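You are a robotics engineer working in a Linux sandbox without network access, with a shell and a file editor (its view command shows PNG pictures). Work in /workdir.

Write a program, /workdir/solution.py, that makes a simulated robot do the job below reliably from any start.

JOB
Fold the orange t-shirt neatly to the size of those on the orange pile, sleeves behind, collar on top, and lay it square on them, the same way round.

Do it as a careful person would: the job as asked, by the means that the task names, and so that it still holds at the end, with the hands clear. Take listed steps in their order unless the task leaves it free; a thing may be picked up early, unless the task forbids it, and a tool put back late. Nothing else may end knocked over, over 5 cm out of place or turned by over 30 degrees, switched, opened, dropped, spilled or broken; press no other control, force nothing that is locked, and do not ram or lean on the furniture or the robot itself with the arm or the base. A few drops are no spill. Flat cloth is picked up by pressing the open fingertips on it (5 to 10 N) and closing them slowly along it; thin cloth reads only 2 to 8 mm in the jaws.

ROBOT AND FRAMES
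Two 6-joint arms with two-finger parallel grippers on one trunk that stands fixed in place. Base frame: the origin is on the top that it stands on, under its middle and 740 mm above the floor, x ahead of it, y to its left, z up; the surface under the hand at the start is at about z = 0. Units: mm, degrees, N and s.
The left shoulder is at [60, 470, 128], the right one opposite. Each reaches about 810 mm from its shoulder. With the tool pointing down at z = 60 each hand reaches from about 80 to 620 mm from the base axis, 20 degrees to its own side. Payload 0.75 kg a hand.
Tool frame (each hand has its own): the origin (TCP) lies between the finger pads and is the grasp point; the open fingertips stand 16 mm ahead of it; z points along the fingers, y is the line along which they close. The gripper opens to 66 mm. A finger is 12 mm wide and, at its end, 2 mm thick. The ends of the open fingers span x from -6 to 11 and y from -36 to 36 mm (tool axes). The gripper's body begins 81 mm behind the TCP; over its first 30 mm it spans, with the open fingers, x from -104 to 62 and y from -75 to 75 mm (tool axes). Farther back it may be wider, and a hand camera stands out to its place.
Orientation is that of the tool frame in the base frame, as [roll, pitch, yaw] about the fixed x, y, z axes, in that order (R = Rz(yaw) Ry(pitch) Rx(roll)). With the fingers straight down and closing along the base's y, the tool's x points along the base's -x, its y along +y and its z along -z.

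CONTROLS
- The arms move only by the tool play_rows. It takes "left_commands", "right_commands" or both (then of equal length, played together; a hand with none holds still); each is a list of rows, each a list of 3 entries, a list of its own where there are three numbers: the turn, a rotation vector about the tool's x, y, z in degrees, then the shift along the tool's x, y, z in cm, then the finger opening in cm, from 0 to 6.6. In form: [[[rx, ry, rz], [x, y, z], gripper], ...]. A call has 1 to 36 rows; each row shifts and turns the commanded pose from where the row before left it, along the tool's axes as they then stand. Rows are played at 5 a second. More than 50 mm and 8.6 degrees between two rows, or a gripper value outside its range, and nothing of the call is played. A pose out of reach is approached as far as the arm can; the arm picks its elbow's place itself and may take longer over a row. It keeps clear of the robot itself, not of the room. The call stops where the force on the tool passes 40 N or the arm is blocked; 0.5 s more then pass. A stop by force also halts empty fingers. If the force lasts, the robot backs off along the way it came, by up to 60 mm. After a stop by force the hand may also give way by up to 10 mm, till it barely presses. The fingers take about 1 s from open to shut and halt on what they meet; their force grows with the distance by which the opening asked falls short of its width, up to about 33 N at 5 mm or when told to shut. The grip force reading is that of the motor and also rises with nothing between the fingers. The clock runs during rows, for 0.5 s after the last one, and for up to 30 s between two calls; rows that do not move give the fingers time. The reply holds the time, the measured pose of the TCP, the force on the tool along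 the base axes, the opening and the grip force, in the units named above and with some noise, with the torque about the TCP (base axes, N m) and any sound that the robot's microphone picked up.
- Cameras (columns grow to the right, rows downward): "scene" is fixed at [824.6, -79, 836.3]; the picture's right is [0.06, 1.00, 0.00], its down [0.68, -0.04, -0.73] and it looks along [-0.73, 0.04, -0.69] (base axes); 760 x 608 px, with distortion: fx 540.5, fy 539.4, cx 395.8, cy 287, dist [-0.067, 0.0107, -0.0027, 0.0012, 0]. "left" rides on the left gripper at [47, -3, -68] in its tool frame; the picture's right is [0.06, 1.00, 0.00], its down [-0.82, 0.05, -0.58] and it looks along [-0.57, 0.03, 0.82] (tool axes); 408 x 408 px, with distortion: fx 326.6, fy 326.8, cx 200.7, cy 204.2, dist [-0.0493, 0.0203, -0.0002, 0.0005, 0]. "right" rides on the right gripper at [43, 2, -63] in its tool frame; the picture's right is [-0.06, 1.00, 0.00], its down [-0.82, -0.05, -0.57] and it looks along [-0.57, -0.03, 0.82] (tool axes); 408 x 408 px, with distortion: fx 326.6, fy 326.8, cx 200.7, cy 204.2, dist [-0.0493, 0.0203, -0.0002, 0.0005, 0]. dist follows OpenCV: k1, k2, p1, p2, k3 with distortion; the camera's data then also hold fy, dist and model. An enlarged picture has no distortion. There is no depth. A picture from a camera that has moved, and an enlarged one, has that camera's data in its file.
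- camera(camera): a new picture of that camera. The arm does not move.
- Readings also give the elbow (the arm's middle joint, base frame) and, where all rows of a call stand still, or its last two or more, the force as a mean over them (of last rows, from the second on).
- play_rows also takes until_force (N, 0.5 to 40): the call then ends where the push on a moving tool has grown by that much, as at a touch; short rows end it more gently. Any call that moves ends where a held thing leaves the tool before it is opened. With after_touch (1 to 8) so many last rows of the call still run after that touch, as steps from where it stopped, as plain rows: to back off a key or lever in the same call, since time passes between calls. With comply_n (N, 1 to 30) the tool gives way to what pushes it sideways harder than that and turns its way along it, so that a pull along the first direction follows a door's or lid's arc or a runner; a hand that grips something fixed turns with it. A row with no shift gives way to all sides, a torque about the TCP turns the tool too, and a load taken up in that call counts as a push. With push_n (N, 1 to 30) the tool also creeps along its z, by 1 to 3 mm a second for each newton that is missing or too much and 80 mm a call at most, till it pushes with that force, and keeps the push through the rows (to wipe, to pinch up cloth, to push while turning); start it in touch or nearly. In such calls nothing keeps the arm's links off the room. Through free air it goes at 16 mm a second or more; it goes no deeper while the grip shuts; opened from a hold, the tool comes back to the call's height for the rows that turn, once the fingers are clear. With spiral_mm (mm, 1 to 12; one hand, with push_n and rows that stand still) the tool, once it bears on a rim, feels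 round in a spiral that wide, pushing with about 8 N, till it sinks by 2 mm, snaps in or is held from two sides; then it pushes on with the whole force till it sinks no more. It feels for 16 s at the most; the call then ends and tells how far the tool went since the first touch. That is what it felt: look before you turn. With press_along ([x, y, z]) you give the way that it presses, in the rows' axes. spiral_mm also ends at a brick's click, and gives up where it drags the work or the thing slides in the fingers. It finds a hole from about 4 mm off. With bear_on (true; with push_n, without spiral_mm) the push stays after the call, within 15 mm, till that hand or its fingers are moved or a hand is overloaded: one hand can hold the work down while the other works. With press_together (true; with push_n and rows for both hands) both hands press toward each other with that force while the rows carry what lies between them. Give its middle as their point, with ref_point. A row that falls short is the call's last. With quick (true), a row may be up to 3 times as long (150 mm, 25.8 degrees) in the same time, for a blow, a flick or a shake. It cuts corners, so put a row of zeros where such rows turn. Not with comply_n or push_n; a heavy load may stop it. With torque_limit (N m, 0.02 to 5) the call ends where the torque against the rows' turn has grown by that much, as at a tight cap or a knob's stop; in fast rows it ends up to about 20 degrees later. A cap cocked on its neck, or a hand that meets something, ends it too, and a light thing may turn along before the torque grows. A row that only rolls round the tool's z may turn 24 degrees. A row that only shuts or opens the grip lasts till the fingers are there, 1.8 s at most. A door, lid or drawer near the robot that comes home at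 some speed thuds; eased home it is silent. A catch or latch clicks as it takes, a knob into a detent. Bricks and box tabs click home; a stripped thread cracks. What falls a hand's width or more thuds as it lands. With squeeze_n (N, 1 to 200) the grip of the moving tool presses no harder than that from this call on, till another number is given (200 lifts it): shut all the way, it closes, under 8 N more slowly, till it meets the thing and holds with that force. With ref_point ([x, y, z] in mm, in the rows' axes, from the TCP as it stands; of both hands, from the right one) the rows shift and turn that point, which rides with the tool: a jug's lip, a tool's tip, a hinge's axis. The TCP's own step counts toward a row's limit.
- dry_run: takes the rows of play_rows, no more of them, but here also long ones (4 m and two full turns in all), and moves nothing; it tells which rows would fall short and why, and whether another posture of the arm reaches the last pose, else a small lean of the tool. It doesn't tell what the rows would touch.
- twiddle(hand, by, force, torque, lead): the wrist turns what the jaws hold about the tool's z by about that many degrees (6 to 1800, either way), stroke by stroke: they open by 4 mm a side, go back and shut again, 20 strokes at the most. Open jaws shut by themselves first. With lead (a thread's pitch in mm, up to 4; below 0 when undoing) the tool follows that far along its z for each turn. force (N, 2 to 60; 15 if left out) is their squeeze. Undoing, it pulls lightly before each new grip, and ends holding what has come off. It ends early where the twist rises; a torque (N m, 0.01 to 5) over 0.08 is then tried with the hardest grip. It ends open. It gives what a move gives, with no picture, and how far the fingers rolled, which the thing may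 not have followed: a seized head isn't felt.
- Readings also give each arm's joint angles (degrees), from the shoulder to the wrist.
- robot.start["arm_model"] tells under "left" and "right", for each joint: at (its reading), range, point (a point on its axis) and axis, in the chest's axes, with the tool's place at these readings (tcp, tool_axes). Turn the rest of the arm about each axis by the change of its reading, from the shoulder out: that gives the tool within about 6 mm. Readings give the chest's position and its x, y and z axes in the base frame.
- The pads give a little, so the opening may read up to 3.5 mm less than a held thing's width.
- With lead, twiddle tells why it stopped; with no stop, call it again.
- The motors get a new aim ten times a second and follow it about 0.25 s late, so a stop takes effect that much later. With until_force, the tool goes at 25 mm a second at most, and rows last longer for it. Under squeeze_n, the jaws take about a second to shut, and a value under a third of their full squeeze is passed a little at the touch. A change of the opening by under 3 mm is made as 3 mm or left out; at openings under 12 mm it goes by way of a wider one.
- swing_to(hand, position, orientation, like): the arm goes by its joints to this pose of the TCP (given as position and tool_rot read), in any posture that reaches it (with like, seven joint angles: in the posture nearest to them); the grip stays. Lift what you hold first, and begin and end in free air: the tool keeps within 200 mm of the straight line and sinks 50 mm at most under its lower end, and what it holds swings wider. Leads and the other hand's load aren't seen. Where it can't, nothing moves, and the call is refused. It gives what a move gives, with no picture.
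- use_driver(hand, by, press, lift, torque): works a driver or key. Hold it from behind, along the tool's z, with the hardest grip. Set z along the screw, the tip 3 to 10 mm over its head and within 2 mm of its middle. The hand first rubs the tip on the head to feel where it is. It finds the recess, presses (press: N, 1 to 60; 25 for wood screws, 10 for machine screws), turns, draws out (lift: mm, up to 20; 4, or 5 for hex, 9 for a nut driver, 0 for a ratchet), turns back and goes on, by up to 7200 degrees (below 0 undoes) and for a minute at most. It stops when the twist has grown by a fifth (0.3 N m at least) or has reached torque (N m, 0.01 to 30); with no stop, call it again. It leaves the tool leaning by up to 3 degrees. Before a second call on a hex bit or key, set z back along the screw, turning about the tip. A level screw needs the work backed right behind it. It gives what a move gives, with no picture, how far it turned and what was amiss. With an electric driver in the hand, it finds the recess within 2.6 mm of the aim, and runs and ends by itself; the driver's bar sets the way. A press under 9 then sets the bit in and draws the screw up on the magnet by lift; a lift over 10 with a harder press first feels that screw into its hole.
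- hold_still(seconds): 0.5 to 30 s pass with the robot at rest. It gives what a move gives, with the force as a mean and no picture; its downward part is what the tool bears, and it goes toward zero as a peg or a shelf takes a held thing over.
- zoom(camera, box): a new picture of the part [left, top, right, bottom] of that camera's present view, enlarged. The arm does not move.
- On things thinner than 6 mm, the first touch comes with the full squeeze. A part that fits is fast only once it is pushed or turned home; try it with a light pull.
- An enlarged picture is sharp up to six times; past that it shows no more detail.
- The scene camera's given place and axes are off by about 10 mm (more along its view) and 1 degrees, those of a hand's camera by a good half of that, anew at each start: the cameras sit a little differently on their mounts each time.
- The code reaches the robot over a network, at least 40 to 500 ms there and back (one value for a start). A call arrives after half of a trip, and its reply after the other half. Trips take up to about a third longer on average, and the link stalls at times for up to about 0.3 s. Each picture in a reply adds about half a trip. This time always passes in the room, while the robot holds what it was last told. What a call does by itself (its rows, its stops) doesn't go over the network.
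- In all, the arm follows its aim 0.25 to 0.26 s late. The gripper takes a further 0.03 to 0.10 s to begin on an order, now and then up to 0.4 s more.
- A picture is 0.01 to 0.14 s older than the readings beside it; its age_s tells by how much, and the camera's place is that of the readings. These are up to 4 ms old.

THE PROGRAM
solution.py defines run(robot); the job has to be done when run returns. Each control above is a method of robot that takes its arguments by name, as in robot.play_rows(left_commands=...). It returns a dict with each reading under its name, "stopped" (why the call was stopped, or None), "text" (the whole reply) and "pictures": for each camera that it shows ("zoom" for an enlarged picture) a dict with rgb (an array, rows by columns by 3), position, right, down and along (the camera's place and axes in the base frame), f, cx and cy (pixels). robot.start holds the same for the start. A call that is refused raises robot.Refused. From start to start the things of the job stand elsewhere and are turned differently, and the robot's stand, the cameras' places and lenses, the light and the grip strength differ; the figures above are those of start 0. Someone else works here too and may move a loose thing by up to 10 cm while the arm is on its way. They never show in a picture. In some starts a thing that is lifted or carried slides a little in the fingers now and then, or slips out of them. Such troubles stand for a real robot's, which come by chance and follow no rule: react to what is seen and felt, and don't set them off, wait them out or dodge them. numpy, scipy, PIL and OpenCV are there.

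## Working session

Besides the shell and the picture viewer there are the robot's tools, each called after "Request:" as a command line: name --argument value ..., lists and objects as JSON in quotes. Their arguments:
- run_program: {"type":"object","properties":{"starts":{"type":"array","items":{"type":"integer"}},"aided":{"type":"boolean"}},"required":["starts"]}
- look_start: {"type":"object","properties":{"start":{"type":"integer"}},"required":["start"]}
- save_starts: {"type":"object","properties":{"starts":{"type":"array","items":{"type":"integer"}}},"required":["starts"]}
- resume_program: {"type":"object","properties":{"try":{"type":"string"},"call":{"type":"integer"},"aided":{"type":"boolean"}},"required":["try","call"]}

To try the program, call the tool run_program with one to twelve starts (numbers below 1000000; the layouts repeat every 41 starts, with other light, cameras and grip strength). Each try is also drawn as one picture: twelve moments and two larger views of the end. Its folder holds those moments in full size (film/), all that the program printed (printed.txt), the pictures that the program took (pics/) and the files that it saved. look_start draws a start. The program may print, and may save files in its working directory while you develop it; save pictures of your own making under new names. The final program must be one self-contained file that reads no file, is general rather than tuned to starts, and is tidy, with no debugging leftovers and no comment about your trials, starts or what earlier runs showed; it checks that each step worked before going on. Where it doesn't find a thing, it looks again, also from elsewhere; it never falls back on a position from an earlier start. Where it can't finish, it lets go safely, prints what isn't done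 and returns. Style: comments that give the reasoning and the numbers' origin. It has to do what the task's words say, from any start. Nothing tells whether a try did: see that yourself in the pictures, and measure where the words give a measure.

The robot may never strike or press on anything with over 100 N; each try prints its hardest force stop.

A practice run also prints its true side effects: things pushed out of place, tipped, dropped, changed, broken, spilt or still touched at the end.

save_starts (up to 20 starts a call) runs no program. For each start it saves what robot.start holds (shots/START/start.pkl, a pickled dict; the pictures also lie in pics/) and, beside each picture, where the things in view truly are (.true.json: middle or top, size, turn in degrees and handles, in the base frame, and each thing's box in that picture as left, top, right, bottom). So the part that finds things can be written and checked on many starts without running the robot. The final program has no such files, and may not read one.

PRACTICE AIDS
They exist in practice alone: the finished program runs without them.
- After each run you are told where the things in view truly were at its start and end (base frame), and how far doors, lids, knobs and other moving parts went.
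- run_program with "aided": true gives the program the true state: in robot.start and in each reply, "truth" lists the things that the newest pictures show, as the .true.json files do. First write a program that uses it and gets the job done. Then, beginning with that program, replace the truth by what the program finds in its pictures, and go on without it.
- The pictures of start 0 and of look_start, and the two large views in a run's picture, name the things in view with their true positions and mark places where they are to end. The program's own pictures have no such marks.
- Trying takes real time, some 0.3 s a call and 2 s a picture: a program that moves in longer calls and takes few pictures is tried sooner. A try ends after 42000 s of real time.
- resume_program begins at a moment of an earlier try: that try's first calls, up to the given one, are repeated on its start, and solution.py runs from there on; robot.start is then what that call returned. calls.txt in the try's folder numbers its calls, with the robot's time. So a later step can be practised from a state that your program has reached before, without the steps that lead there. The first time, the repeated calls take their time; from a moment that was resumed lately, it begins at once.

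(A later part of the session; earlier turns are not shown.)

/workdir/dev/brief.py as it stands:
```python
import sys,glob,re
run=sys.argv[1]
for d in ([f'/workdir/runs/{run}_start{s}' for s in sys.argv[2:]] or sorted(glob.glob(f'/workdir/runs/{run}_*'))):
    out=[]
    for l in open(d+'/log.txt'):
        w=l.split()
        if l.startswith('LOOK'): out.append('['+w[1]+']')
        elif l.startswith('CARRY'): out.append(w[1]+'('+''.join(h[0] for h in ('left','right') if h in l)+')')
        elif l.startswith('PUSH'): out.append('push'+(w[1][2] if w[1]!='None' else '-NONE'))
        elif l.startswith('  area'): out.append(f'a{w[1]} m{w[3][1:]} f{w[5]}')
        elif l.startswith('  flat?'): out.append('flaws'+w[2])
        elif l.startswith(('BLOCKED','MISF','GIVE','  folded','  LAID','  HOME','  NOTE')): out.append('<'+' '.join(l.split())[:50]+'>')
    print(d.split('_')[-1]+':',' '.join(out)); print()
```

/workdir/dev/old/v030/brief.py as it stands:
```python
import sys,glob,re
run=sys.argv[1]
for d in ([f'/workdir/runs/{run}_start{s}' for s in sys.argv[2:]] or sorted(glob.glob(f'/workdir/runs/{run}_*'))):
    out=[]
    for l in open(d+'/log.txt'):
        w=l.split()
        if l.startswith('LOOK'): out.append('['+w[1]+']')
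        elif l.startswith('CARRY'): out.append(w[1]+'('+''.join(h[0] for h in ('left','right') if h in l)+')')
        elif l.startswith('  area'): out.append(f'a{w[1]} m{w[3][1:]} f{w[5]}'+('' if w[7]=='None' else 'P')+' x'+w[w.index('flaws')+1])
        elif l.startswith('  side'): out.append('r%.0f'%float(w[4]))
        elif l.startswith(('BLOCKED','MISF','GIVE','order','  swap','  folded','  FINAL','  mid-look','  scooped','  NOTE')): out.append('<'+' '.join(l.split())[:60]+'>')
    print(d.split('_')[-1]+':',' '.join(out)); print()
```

```bash
cd /workdir/dev; python brief.py 038 | fold -w 4000; grep -n -B6 -A6 "TROUBLE" ../runs/038_start14/log.txt | cut -c1-260; for s in 14 23 32; do grep LOOK ../runs/038_start$s/log.txt | tail -1; done
```

```text
start14: [1] [2] push-NONE a30 m.56 f1 hang(r) [3] push-NONE a37 m.55 f-1 hang(r) [4] push-NONE a57 m.70 f1 ends(lr) [5] push-NONE a87 m.94 f-1 ends(lr) [6] push-NONE a90 m.94 f-1 hang(r) [7] push-NONE a39 m.58 f-1 hang(r) [8] push-NONE a58 m.73 f-1 ends(lr) [9] push-NONE a80 m.89 f1 cuffs(lr) [10] push-NONE a96 m.90 f-1 across(lr) [11] push-NONE a91 m.87 f-1 hem(lr) <BLOCKED stopped in row 9 (left hand): the force on> [12] push-NONE a117 m.88 f-1 ends(lr) [13] push-NONE a86 m.97 f-1 ends(lr) [14] push-NONE a62 m.72 f-1 hang(r) [15] push-NONE a51 m.67 f1 ends(lr) [16] push-NONE a56 m.65 f1 hang(r) [17] push-NONE a62 m.77 f1 ends(lr) [18] push-NONE a91 m.92 f1 cuffs(lr) [19] push-NONE a102 m.93 f-1 across(lr) [20] push-NONE a95 m.89 f-1 hem(lr) [21] push-NONE flaws71 a115 m.87 f-1 hem(lr) [22] push-NONE flaws51 a125 m.88 f-1 hem(lr) [23] push-NONE flaws57 hang(r) [24] push-NONE a60 m.79 f-1 hang(r) [25] push-NONE a56 m.72 f1 hang(r) [26] push-NONE a49 m.68 f1 hang(r) [27] push-NONE a60 m.78 f1 hang(r) [28] push-NONE a49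 m.65 f1 hang(r) [29] push-NONE a53 m.70 f-1 hang(r) [30] push-NONE a49 m.65 f-1 ends(lr) [31] push-NONE a78 m.89 f-1 cuffs(lr) [32] push-NONE a109 m.95 f-1 across(lr) [33] push-NONE a90 m.87 f-1 hem(lr) [34] push-NONE flaws54 a121 m.90 f-1 hem(lr) [35] push-NONE flaws47 a123 m.91 f-1 hem(lr) [36] push-NONE flaws48 hang(r) [37] push-NONE a56 m.72 f1 hang(r) <BLOCKED no cloth in the fingers> [38] push-NONE a57 m.74 f1 <GIVE UP too many tries> <HOME 0.00 [239.5 219.2 177.2] [239.5 219.2 177.2]>

start23: [1] [2] pushl [3] pushl [4] a29 m.53 f1 hang(r) [5] a49 m.66 f-1 hang(r) [6] a47 m.66 f1 hang(r) [7] a57 m.75 f1 hang(r) [8] a45 m.64 f-1 ends(lr) [9] a97 m.94 f1 cuffs(lr) [10] a112 m.96 f-1 hem(lr) [11] flaws5 side+1(lr) [12] side-1(lr) [13] cross(lr) [14] <folded 190 x 214 sticks 4 square 0.92 flaw 0.76 [2> [15] pushl [16] pushl [17] transfer(lr) [18] <LAID flaw 0.30 185 x 219 sticks 6 [5.2 0.3] -0.4> pushr [19] pushl [20] pushr [21] pushr [22] <HOME 0.30 [251. 202.9 152.7] [254.9 202.4 150. ]>

start26: [1] [2] pushr [3] pushl [4] pushr [5] pushr [6] a30 m.46 f1 hang(l) [7] a37 m.52 f1 hang(l) [8] a54 m.73 f1 ends(lr) [9] a59 m.73 f1 ends(lr) [10] a55 m.68 f1 ends(lr) [11] a55 m.66 f1 ends(lr) [12] hang(r) [13] a56 m.70 f1 ends(lr) [14] a79 m.90 f1 cuffs(lr) [15] a114 m.92 f-1 across(lr) [16] a95 m.88 f-1 hem(lr) [17] flaws4 side+1(lr) [18] side-1(lr) [19] cross(lr) [20] <folded 218 x 224 sticks 4 square 0.90 flaw 1.53 [ > <MISFOLDED> a46 m.65 f1 hang(l) [21] a39 m.55 f-1 hang(l) [22] a47 m.63 f1 hang(l) [23] a52 m.69 f1 ends(lr) [24] a93 m.94 f-1 cuffs(lr) [25] a112 m.97 f-1 across(lr) [26] a96 m.87 f-1 hem(lr) [27] flaws1 side+1(lr) [28] side-1(lr) [29] cross(lr) [30] <folded 188 x 217 sticks 3 square 0.93 flaw 0.63 [ > [31] pushr [32] pushr [33] transfer(lr) [34] <LAID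 flaw 0.28 188 x 219 sticks 3 [4.4 2.8] 1.3> pushr [35] pushr [36] pushl [37] pushl [38] pushl [39] pushr [40] <HOME 0.20 [221.7 -70.6 27. ] [220.3 -66.8 27.8]>

start28: [1] a29 m.56 f1 hang(r) [2] a44 m.62 f1 hang(r) [3] a60 m.73 f-1 ends(lr) [4] a110 m.96 f-1 cuffs(lr) [5] a113 m.96 f-1 hem(lr) [6] flaws-0 side+1(lr) [7] side-1(lr) [8] cross(lr) [9] <folded 184 x 228 sticks 2 square 0.91 flaw 0.17 [ > [10] [11] pushl [12] pushl [13] pushl [14] transfer(lr) [15] <LAID flaw 0.17 186 x 223 sticks 3 [-0.5 0.3] 1.3> pushr [16] pushl [17] pushr [18] pushl [19] pushl [20] <HOME 0.33 [ 298.1 340.2 -153.2] [ 295.9 346.4 -151>

start29: [1] a30 m.46 f1 hang(r) [2] a42 m.59 f1 hang(r) [3] a51 m.65 f-1 ends(lr) [4] a95 m.91 f1 cuffs(lr) [5] a117 m.93 f-1 hem(lr) [6] flaws16 side-1(lr) [7] side+1(lr) [8] cross(lr) [9] <folded 189 x 223 sticks 4 square 0.91 flaw 0.37 [ > [10] [11] pushl [12] pushl [13] transfer(lr) [14] <LAID flaw 0.41 190 x 231 sticks 4 [ 2.6 -3.8] 2.3> pushr [15] pushl [16] pushl [17] <HOME 0.27 [ 416.2 470.8 -178.1] [ 419.1 475.4 -177>

start31: [1] a30 m.46 f1 hang(r) [2] a44 m.63 f-1 hang(r) [3] a39 m.56 f1 hang(r) [4] a43 m.60 f-1 hang(r) [5] a48 m.66 f-1 ends(lr) [6] a73 m.84 f1 ends(lr) [7] a58 m.73 f-1 ends(lr) [8] a47 m.62 f1 ends(lr) [9] hang(l) [10] a57 m.66 f1 hang(r) [11] a43 m.59 f1 ends(lr) [12] a45 m.61 f1 ends(lr) [13] a46 m.62 f1 ends(lr) [14] a46 m.60 f1 ends(lr) [15] hang(r) [16] a59 m.73 f1 ends(lr) [17] a81 m.92 f1 across(lr) [18] a88 m.84 f1 hem(lr) [19] flaws29 a123 m.90 f1 across(lr) [20] a92 m.85 f-1 hem(lr) [21] flaws30 a114 m.85 f-1 hem(lr) [22] flaws16 side-1(lr) [23] side+1(lr) [24] cross(lr) [25] <folded 183 x 218 sticks 9 square 0.83 flaw 0.72 [ > [26] [27] pushl [28] pushl [29] transfer(lr) [30] <LAID flaw 0.67 197 x 217 sticks 8 [-1.9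 -5.9] -3.5> pushr [31] pushl [32] pushl [33] pushl [34] <HOME 0.79 [ 323.6 442.2 -149.9] [ 336.7 450.8 -147>

start32: [1] [2] pushl [3] a29 m.55 f1 hang(r) [4] a50 m.68 f1 hang(r) [5] a45 m.62 f-1 ends(lr) [6] a68 m.78 f1 ends(lr) [7] a68 m.78 f1 ends(lr) [8] a70 m.81 f-1 ends(lr) [9] hang(r) [10] a48 m.62 f-1 hang(r) [11] a46 m.65 f-1 hang(r) [12] a50 m.65 f1 ends(lr) [13] a69 m.82 f-1 ends(lr) [14] a72 m.83 f-1 ends(lr) [15] a70 m.82 f1 ends(lr) [16] hang(r) [17] a45 m.61 f1 ends(lr) [18] a69 m.81 f-1 ends(lr) [19] a68 m.79 f-1 ends(lr) [20] a70 m.82 f1 ends(lr) [21] hang(r) [22] a51 m.67 f1 ends(lr) [23] a61 m.74 f-1 ends(lr) [24] a70 m.82 f-1 ends(lr) [25] a70 m.82 f-1 ends(lr) [26] hang(r) [27] a51 m.67 f1 hang(r) [28] a46 m.62 f1 ends(lr) [29] a60 m.70 f1 ends(lr) [30] a65 m.76 f-1 ends(lr) [31] a65 m.76 f-1 ends(lr) [32] hang(l) [33] a39 m.56 f1 ends(lr) [34] a106 m.95 f-1 cuffs(lr) [35] a108 m.97 f-1 across(lr) [36] a93 m.86 f-1 hem(lr) [37] flaws3 side+1(lr) [38] side-1(lr) [39] <GIVE UP too many tries> pushl [40] <HOME 0.49 [322.1 357.3 158.6] [317.9 348.5 163. ]>

start33: [1] [2] pushr [3] pushr [4] pushr [5] pushr [6] pushr [7] a29 m.46 f1 hang(l) [8] a41 m.58 f-1 hang(l) [9] a50 m.66 f1 ends(lr) [10] a106 m.96 f-1 cuffs(lr) [11] a108 m.96 f-1 across(lr) [12] a96 m.89 f-1 hem(lr) [13] flaws3 side-1(lr) [14] side+1(lr) [15] cross(lr) [16] <folded 214 x 237 sticks 16 square 0.85 flaw 1.58 [> <MISFOLDED> a44 m.65 f1 hang(l) [17] a42 m.63 f-1 hang(l) [18] a47 m.64 f-1 ends(lr) [19] a88 m.90 f-1 cuffs(lr) [20] a110 m.95 f-1 across(lr) [21] a95 m.88 f-1 hem(lr) [22] flaws1 side-1(lr) [23] side+1(lr) [24] cross(lr) <BLOCKED no cloth in the fingers> [25] <MISFOLDED> a41 m.63 f1 hang(l) [26] a52 m.70 f1 hang(l) [27] a59 m.72 f1 ends(lr) [28] a74 m.85 f-1 cuffs(lr)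 [29] a109 m.95 f-1 across(lr) [30] a94 m.88 f-1 hem(lr) [31] flaws1 side+1(lr) [32] side-1(lr) [33] cross(lr) <BLOCKED no cloth in the fingers> [34] cross(lr) [35] <folded 192 x 219 sticks 7 square 0.91 flaw 0.51 [ > [36] pushr [37] pushr [38] transfer(lr) [39] <LAID flaw 0.58 198 x 216 sticks 10 [-0.4 2.7] -0.3> pushl [40] pushr [41] pushr [42] pushl [43] pushl [44] pushr [45] <HOME 1.12 [ 171.8 -189.6 11.2] [ 167.2 -211.5 16. >

start34: [1] [2] pushr [3] pushr [4] pushr [5] pushr [6] a29 m.47 f1 hang(l) [7] a41 m.58 f-1 hang(l) [8] a53 m.69 f1 ends(lr) [9] a55 m.67 f1 ends(lr) [10] a88 m.89 f1 cuffs(lr) [11] a105 m.95 f-1 across(lr) [12] a94 m.87 f-1 hem(lr) [13] flaws5 side+1(lr) [14] side-1(lr) [15] cross(lr) [16] <folded 184 x 209 sticks 7 square 0.88 flaw 0.85 [ > [17] pushr [18] pushr [19] transfer(lr) [20] <LAID flaw 0.51 183 x 223 sticks 5 [3.5 6.4] 4.0> pushl [21] pushr [22] pushl [23] pushr [24] pushl [25] <HOME 0.52 [ 184.2 -251.4 -18.4] [ 173.9 -251.5 -17>

start36: [1] a30 m.54 f1 hang(r) [2] a43 m.60 f-1 hang(r) [3] a47 m.61 f-1 ends(lr) [4] a77 m.89 f-1 cuffs(lr) <BLOCKED stopped in row 12 (left hand): the held th> [5] a48 m.64 f1 hang(r) [6] a53 m.65 f-1 ends(lr) [7] a98 m.95 f-1 cuffs(lr) [8] a113 m.95 f-1 across(lr) [9] a97 m.88 f-1 hem(lr) [10] flaws5 side+1(lr) [11] side-1(lr) [12] cross(lr) [13] <folded 203 x 211 sticks 9 square 0.88 flaw 1.00 [ > <MISFOLDED> a40 m.66 f1 hang(l) [14] a36 m.61 f-1 hang(r) [15] a65 m.73 f-1 ends(lr) [16] a107 m.96 f-1 hem(lr) [17] flaws0 side-1(lr) [18] side+1(lr) [19] cross(lr) [20] <folded 185 x 215 sticks 9 square 0.90 flaw 0.66 [ > [21] [22] pushl [23] pushl [24] transfer(lr) [25] <LAID flaw 0.39 178 x 211 sticks 7 [ 3.2 -4.7] 0.0> pushr [26] pushl [27] pushr [28] pushl [29] <HOME 0.43 [ 427.4 388.6 -176.1] [ 432.9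 395.2 -175>

start38: [1] [2] pushr [3] a29 m.55 f1 hang(l) [4] a42 m.58 f1 hang(l) [5] a50 m.65 f1 ends(lr) [6] a83 m.94 f-1 cuffs(lr) <BLOCKED stopped in row 10 (left hand): the held th> [7] a32 m.47 f1 hang(l) [8] a51 m.69 f1 ends(lr) [9] a60 m.71 f1 ends(lr) [10] a51 m.64 f1 ends(lr) [11] a65 m.76 f-1 ends(lr) [12] hang(l) [13] a49 m.64 f1 ends(lr) [14] a79 m.93 f1 cuffs(lr) [15] a65 m.75 f-1 ends(lr) [16] a66 m.75 f-1 ends(lr) [17] a80 m.87 f-1 cuffs(lr) [18] a106 m.96 f-1 across(lr) [19] a84 m.84 f-1 hem(lr) [20] flaws7 side-1(lr) [21] side+1(lr) [22] side+1(l) [23] cross(lr) [24] <folded 182 x 220 sticks 6 square 0.91 flaw 0.48 [ > [25] pushr [26] pushr [27] pushr [28] pushr [29] pushr [30] transfer(lr) [31] <LAID flaw 0.32 183 x 221 sticks 6 [ 4.3 -1.3] -0.2> pushr [32] pushl [33] pushl [34] pushr [35] pushr [36] pushr [37] pushl [38] <HOME 0.52 [ 172.4 -266.2 -27.7] [ 167.1 -275.2 -30>

start39: [1] [2] pushr [3] pushr [4] a30 m.58 f1 hang(l) [5] a42 m.59 f1 hang(l) [6] a52 m.66 f-1 ends(lr) [7] a101 m.96 f-1 cuffs(lr) [8] a110 m.94 f-1 across(lr) [9] a93 m.87 f-1 hem(lr) <BLOCKED no way to the cloth> [10] a94 m.87 f1 across(lr) [11] a94 m.84 f1 hem(lr) [12] flaws4 a138 m.97 f1 across(lr) [13] hang(l) [14] a62 m.73 f1 ends(lr) [15] a104 m.95 f-1 cuffs(lr) [16] a116 m.94 f-1 across(lr) [17] a94 m.86 f-1 hem(lr) [18] flaws-0 side-1(lr) [19] side+1(lr) [20] cross(lr) [21] <folded 193 x 217 sticks 14 square 0.88 flaw 0.99 [> [22] pushr [23] pushr [24] pushr [25] transfer(lr) [26] <LAID flaw 0.56 191 x 225 sticks 11 [ 2.8 -3. ] -0.> pushr [27] pushl [28] pushl [29] pushr [30] pushr [31] pushr [32] <HOME 0.82 [ 224.1 -192. 16.6] [ 211.3 -182. 13.8]>

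255-  play t=604.1 rows 2 sim 1.0 real 1 l tip [363.8  68.2  33.8] err [-0.1 -0.6  6. ] F [ 1.1 -0.3  1.3] w 35.9/0 r tip [ 94.9 131.5  26.8] err [ 3.5  0.5 -1. ] F [0.8 2.1 1.4] w 35.9/0
256-  play t=605.3 rows 3 sim 1.2 real 12 l tip [362.1  69.5   0.1] err [ 1.1 -4.   9.1] F [ 1.3 -2.1  9.7] w 35.6/0 r tip [ 94.1 128.7   5.2] err [6.4 2.9 7.3] F [ 2.   8.5 11.5] w 36.2/1
257-  play t=606.7 rows 1 sim 1.4 real 24 l tip [360.4  65.3   0.5] err [-0.7 -8.   9.6] F [ 0.5 -2.6  7.1] w 3.2/28 r tip [ 88.3 129.6   5.1] err [0.6 3.7 7.1] F [ 1.1  6.8 11.6] w 3.0/27
258-pinched [('left', array([360.4,  65.3,   0.5]), array([363.9,  69.1,   0. ]), 3.2), ('right', array([ 88.3, 129.6,   5.1]), array([ 91.4, 131.2,  -0. ]), 3.0)]
259-  play t=614.5 rows 36 sim 7.8 real 113 l tip [349.8 141.6 248.1] err [ 3.3 -0.9 -5.2] F [ 8.1 -8.6  3.8] w 3.0/28 r tip [ 350.3 -137.4  246.5] err [ 3.7  6.4 -7. ] F [7.4 8.7 4.2] w 2.7/28
260-  play t=617.2 rows 9 sim 2.7 real 42 l tip [128.3 136.3  32.2] err [17.1 -5.6 20.5] F [-1.8 -0.3 -1. ] w 3.0/28 r tip [ 128.  -143.6   23.7] err [17.7  0.  11.8] F [-0.2 -0.5 -4.3] w 2.7/28
261:TROUBLE stopped in row 9 (left hand): the force on the tool passed its limit at 129 N (the readings are from after the stop); the commanded pose is now the measured one None
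262-BLOCKED stopped in row 9 (left hand): the force on the tool passed its limit at 129 N (the readings are from after the stop); the commanded pose is now the measured one
263-  play t=618.4 rows 1 sim 1.2 real 17 l tip [129.6 136.6  32.9] err [1.3 0.2 0.7] F [-2.5  0.1 -2.2] w 19.7/0 r tip [ 128.8 -143.3   25.2] err [0.8 0.2 1.5] F [-0.4 -0.3 -2.8] w 19.7/0
264-  play t=620.0 rows 5 sim 1.6 real 13 l tip [130.5 139.5 124.4] err [ 2.9  2.2 -2.8] F [-0.5 -0.4 -2.4] w 20.0/0 r tip [ 128.4 -145.5  116.8] err [ 0.6 -2.4 -2. ] F [ 0.4 -1.  -3.9] w 19.7/0
265-  play t=622.9 rows 11 sim 2.9 real 2 l tip [302.  423.4 262.2] err [ 2.9  4.1 -7.7] F [ 1.2  0.2 -4. ] w 65.9/0
266-  play t=625.5 rows 10 sim 2.6 real 2 r tip [ 301.  -421.   264.2] err [ 1.  -1.7 -6.5] F [-1.   0.4 -3.7] w 65.9/0
267-  play t=631.6 rows 27 sim 6.1 real 4 l tip [227.9 111.1 512.7] err [4.2 7.3 4.8] F [-0.3  6.  -8.3] w 65.9/0
LOOK 38 hang 3 t 1872.7 08:39 [([215.0, -154.0, 15.0], 47.0, 0.4)]
LOOK 22 pile 1 t 983.5 07:17 [([256.0, 201.0, 56.0], 83.0, 0.26)]
LOOK 40 pile 2 t 1795.4 08:24 [([351.0, 1.0, 8.0], 44.0, 0.51)]
```

```bash
cd /workdir/dev; cat fin.py big.py tr2.py; ls ../runs/038_start23 ../runs/038_start23/film; python tr2.py 038
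```

```text
# fin.py cell half cols RUN_startS:look ... -> views centred on the pile (or the stored centre)
exec(open('/workdir/dev/big.py').read().split("if __name__=='__main__':\n    # big")[0])
cell,half,cols=float(sys.argv[1]),float(sys.argv[2]),int(sys.argv[3]); ims=[]
for a in sys.argv[4:]:
    d,ns=a.split(':')
    for n in ns.split(','):
        f=f'/workdir/runs/{d}/look{int(n):02d}.pkl'; D=pickle.load(open(f,'rb')); c=D.get('centre')
        im=fine(f,c,half,cell,D.get('z',15.))
        if c is not None:
            p=Stack(**{k:D['pile'][k] for k in ('centre','up','width','length','top')})
            cv2.polylines(im,[np.int32((im.shape[0]-1-(p.corners()-c+half)/cell)[:,::-1])],True,(0,0,255),1)
        ims.append(im)
save('/tmp/a.png',tile(ims,cols))
exec(open('/workdir/dev/looks.py').read().split("if __name__")[0])
def fine(f,centre=None,half=270,cell=0.7):
    D=pickle.load(open(f,'rb')); vs=[mkview(d) for d in D['views']]; z=D.get('z',CLOTH_Z)
    if D.get('tag')=='pile':
        centre=D['centre']; z=min(z,70.)
        for t in D['truth'] or []:
            if 'folded' in t['name']: centre=np.array(t['centre'][:2])
    if D.get('tag') in ('cross','pat'): z=26.
    if centre is None:
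        _,p,T=load_look(f); o=outline(pieces(T.orange&~polygon_mask(p.corners(14)))[0]); centre=(o.min(0)+o.max(0))/2
    P=lifted(plane_grid((-half,half),(-half,half),cell)+centre,z); acc=0; W=1e-9
    for v in vs:
        r=distance(P,v.position); w=((v.sample(v.unhidden().astype(np.float32),P)>0.99)*((v.position[2]-z)/r)**8*(400/r)**2)**3
        acc=acc+w[...,None]*v.sample(v.rgb,P); W=W+w
    im=show(acc/W[...,None])
    q=lambda p:tuple(int(a) for a in (im.shape[0]-1-(np.array(p[:2])-centre+half)/cell)[::-1])
    for t in D['truth'] or []:
        if 'own_corners' in t:
            for k,c in enumerate(t['own_corners']): cv2.circle(im,q(c),3,(255,0,0) if k<2 else (0,0,255),-1)
            cv2.circle(im,q(t['neck']),3,(0,160,0),-1)
        if 'folded' in t['name']:
            cv2.polylines(im,[np.int32([q(c) for c in Stack(np.array(t['centre'][:2]),toward(t['yaw']+90.),189,229,0).corners()])],True,(0,255,255) if t['centre'][2]>20 else (0,120,120),1)
    if D.get('tag')!='pile':
        for g in D.get('marks',[]): cv2.drawMarker(im,q(g),(0,0,0),cv2.MARKER_CROSS,8)
    for k in range(-7,8): cv2.line(im,q(centre+(20*k,half)),q(centre+(20*k,half-6-6*(k%5==0))),(0,0,0)); cv2.line(im,q(centre+(half,20*k))+np.array([0,16]),q(centre+(half-6-6*(k%5==0),20*k))+np.array([0,16]),(0,0,0))
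    cv2.putText(im,f.split('runs/')[1][:-4].replace('_start',' ').replace('/look',':')+' '+str(D.get('tag')),(3,14),0,.5,(255,0,0),1)
    return im
if __name__=='__main__':
    # big.py cell half cols RUN_startS:look ...
    cell,half,cols=float(sys.argv[1]),float(sys.argv[2]),int(sys.argv[3]); ims=[]
    for a in sys.argv[4:]:
        d,ns=a.split(':')
        for n in ns.split(','): ims.append(fine(f'/workdir/runs/{d}/look{int(n):02d}.pkl',None,half,cell))
    save('/tmp/a.png',tile(ims,cols))
import pickle,sys,glob,numpy as np
np.set_printoptions(precision=0,suppress=True,linewidth=220)
run=sys.argv[1]
for d in sorted(glob.glob(f'/workdir/runs/{run}_start*')):
    fs=sorted(glob.glob(d+'/look*.pkl')); prev=None
    for f in fs:
        D=pickle.load(open(f,'rb'))
        T=D['truth'] or []
        sh=[t for t in T if 'neck' in t]
        if not sh: continue
        t=sh[0]
        if D.get('tag')=='cross' or f==fs[-1]:
            c=np.array(t['centre']); 
            up=np.array(t['neck'][:2])-c[:2]; up/=np.linalg.norm(up); A=np.array([up,[-up[1],up[0]]])
            K=(np.array(t['corners'])[:,:2]-c[:2])@A.T
            print(d.split('_')[-1],f[-6:-4],D['tag'],'c',c,'top',t['top_z'],'ext',np.ptp(K,axis=0),'neck',(A@(np.array(t['neck'][:2])-c[:2]))[0].round(),K.round().astype(int).tolist(), 'hem x before',prev and [k[0] for k in prev['own_corners'][:2]],'after',[k[0] for k in t['own_corners'][:2]], 'neck', prev and prev['neck'][0], t['neck'][0])
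        prev=t
print([p for p in T if 'folded' in p['name']])
../runs/038_start23:
calls.txt
film
film.png
log.txt
look01.pkl
look02.pkl
look03.pkl
look04.pkl
look05.pkl
look06.pkl
look07.pkl
look08.pkl
look09.pkl
look10.pkl
look11.pkl
look12.pkl
look13.pkl
look14.pkl
look15.pkl
look16.pkl
look17.pkl
look18.pkl
look19.pkl
look20.pkl
look21.pkl
look22.pkl
pics
printed.txt
solution.py

../runs/038_start23/film:
00_0s.png
01_32s.png
02_75s.png
03_97s.png
04_148s.png
05_231s.png
06_330s.png
07_465s.png
08_638s.png
09_752s.png
10_888s.png
11_990s.png
start14 38 hang c [ 215. -154.   15.] top 47.0 ext [435. 208.] neck 152.0 [[-244, 77], [-250, 53], [155, -131], [186, -40]] hem x before [82.0, -27.0] after [82.0, -16.0] neck 330.0 330.0
start23 14 cross c [209.  10.  15.] top 39.0 ext [202. 187.] neck 103.0 [[103, -86], [101, 83], [-99, 93], [-90, -94]] hem x before [127.0, 112.0] after [136.0, 124.0] neck 523.0 106.0
start23 22 pile c [256. 201.  56.] top 83.0 ext [199. 183.] neck 93.0 [[105, 82], [-94, 94], [-91, -89], [101, -88]] hem x before [126.0, 181.0] after [180.0, 226.0] neck 123.0 175.0
start26 20 cross c [208. -14.  14.] top 45.0 ext [213. 208.] neck 117.0 [[-86, 99], [-97, -93], [94, -108], [116, 83]] hem x before [130.0, 136.0] after [127.0, 134.0] neck 534.0 92.0
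start26 30 cross c [201.   5.  16.] top 38.0 ext [213. 198.] neck 103.0 [[-92, 98], [-105, -90], [89, -100], [108, 84]] hem x before [131.0, 143.0] after [117.0, 127.0] neck 540.0 98.0
start26 40 pile c [215. -67.  55.] top 76.0 ext [218. 200.] neck 109.0 [[89, -102], [112, 86], [-91, 99], [-105, -86]] hem x before [296.0, 333.0] after [277.0, 305.0] neck 328.0 308.0
start28 09 cross c [196.  -9.  15.] top 40.0 ext [218. 178.] neck 110.0 [[117, -80], [103, 86], [-101, 88], [-96, -90]] hem x before [125.0, 134.0] after [118.0, 128.0] neck 538.0 86.0
start28 20 pile c [302. 350.  56.] top 78.0 ext [209. 178.] neck 108.0 [[112, -88], [105, 89], [-96, 90], [-97, -86]] hem x before [256.0, 237.0] after [251.0, 214.0] neck 217.0 207.0
start29 09 cross c [198.  -7.  15.] top 38.0 ext [224. 202.] neck 111.0 [[117, -76], [89, 96], [-107, 86], [-83, -106]] hem x before [132.0, 150.0] after [126.0, 140.0] neck 536.0 88.0
start29 17 pile c [436. 471.  57.] top 78.0 ext [227. 217.] neck 79.0 [[119, -66], [84, 103], [-107, 79], [-72, -114]] hem x before [354.0, 382.0] after [351.0, 383.0] neck 358.0 358.0
start31 25 cross c [205. -19.  19.] top 48.0 ext [202. 176.] neck 105.0 [[110, -61], [91, 93], [-80, 96], [-93, -80]] hem x before [131.0, 143.0] after [166.0, 170.0] neck 489.0 100.0
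start31 34 pile c [345. 458.  57.] top 85.0 ext [218. 187.] neck 114.0 [[131, -45], [87, 101], [-83, 86], [-88, -86]] hem x before [347.0, 298.0] after [327.0, 278.0] neck 266.0 246.0
start32 40 pile c [351.   1.   8.] top 44.0 ext [424. 176.] neck 192.0 [[-222, 87], [-232, -79], [183, -89], [192, 87]] hem x before [134.0, 139.0] after [134.0, 139.0] neck 542.0 542.0
start33 16 cross c [209.  -6.  14.] top 41.0 ext [199. 231.] neck 118.0 [[-78, 125], [-83, -106], [116, -92], [93, 92]] hem x before [129.0, 139.0] after [132.0, 119.0] neck 538.0 93.0
start33 25 cross c [230. -45.  18.] top 63.0 ext [222. 252.] neck 87.0 [[-111, 42], [-44, -151], [111, -88], [33, 101]] hem x before [145.0, 141.0] after [126.0, 142.0] neck 545.0 171.0
start33 34 cross c [364.  16.   8.] top 36.0 ext [410. 215.] neck 189.0 [[190, -78], [162, 110], [-221, 56], [-217, -105]] hem x before [147.0, 142.0] after [157.0, 150.0] neck 550.0 553.0
start33 35 cross c [206.   6.  14.] top 37.0 ext [219. 200.] neck 94.0 [[-109, 84], [-86, -109], [110, -89], [95, 90]] hem x before [157.0, 150.0] after [143.0, 125.0] neck 553.0 112.0
start33 45 pile c [ 163. -206.   54.] top 80.0 ext [212. 204.] neck 97.0 [[109, -101], [99, 94], [-103, 81], [-87, -110]] hem x before [264.0, 286.0] after [219.0, 245.0] neck 300.0 258.0
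start34 16 cross c [201.  15.  17.] top 44.0 ext [198. 192.] neck 98.0 [[-98, 82], [-86, -98], [100, -86], [87, 94]] hem x before [131.0, 143.0] after [120.0, 122.0] neck 535.0 104.0
start34 25 pile c [ 159. -251.   56.] top 80.0 ext [201. 220.] neck 100.0 [[76, 112], [-97, 72], [-79, -108], [104, -75]] hem x before [299.0, 222.0] after [258.0, 199.0] neck 275.0 247.0
start36 13 cross c [202.  -5.  15.] top 46.0 ext [190. 211.] neck 108.0 [[102, -91], [89, 91], [-62, 113], [-88, -98]] hem x before [125.0, 134.0] after [122.0, 146.0] neck 524.0 96.0
start36 20 cross c [201.   6.  16.] top 41.0 ext [211. 202.] neck 102.0 [[102, -87], [86, 100], [-110, 71], [-80, -102]] hem x before [149.0, 135.0] after [129.0, 109.0] neck 541.0 99.0
start36 29 pile c [442. 397.  58.] top 80.0 ext [218. 200.] neck 101.0 [[112, -87], [97, 93], [-106, 66], [-73, -107]] hem x before [361.0, 385.0] after [369.0, 367.0] neck 347.0 341.0
start38 24 cross c [203.  -1.  15.] top 41.0 ext [209. 195.] neck 109.0 [[-88, 99], [-101, -83], [99, -97], [108, 78]] hem x before [137.0, 144.0] after [126.0, 132.0] neck 539.0 94.0
start38 38 pile c [ 160. -274.   57.] top 78.0 ext [208. 198.] neck 101.0 [[108, 82], [-85, 96], [-100, -84], [98, -102]] hem x before [296.0, 214.0] after [273.0, 199.0] neck 267.0 250.0
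start39 21 cross c [206.  -5.  15.] top 44.0 ext [202. 187.] neck 108.0 [[-97, 86], [-85, -101], [105, -96], [100, 85]] hem x before [122.0, 136.0] after [119.0, 122.0] neck 531.0 98.0
start39 32 pile c [ 190. -181.   56.] top 80.0 ext [199. 200.] neck 116.0 [[111, -108], [107, 87], [-80, 91], [-88, -90]] hem x before [274.0, 389.0] after [189.0, 285.0] neck 353.0 301.0
[{'name': 'folded orange t-shirt', 'centre': [212.0, -176.0, 31.0], 'size': [189.0, 229.0, 21.0], 'yaw': -74.0, 'tilt': 0, 'foot_top_z': [21.0, 42.0]}]
```

```bash
cd /workdir/dev; python big.py 0.7 160 4 038_start23:22 038_start26:40 038_start28:20 038_start29:17 038_start31:34 038_start33:45 038_start34:25 038_start36:29 038_start38:38 038_start39:32 038_start26:20 038_start33:16
```

```text
(no output)
```

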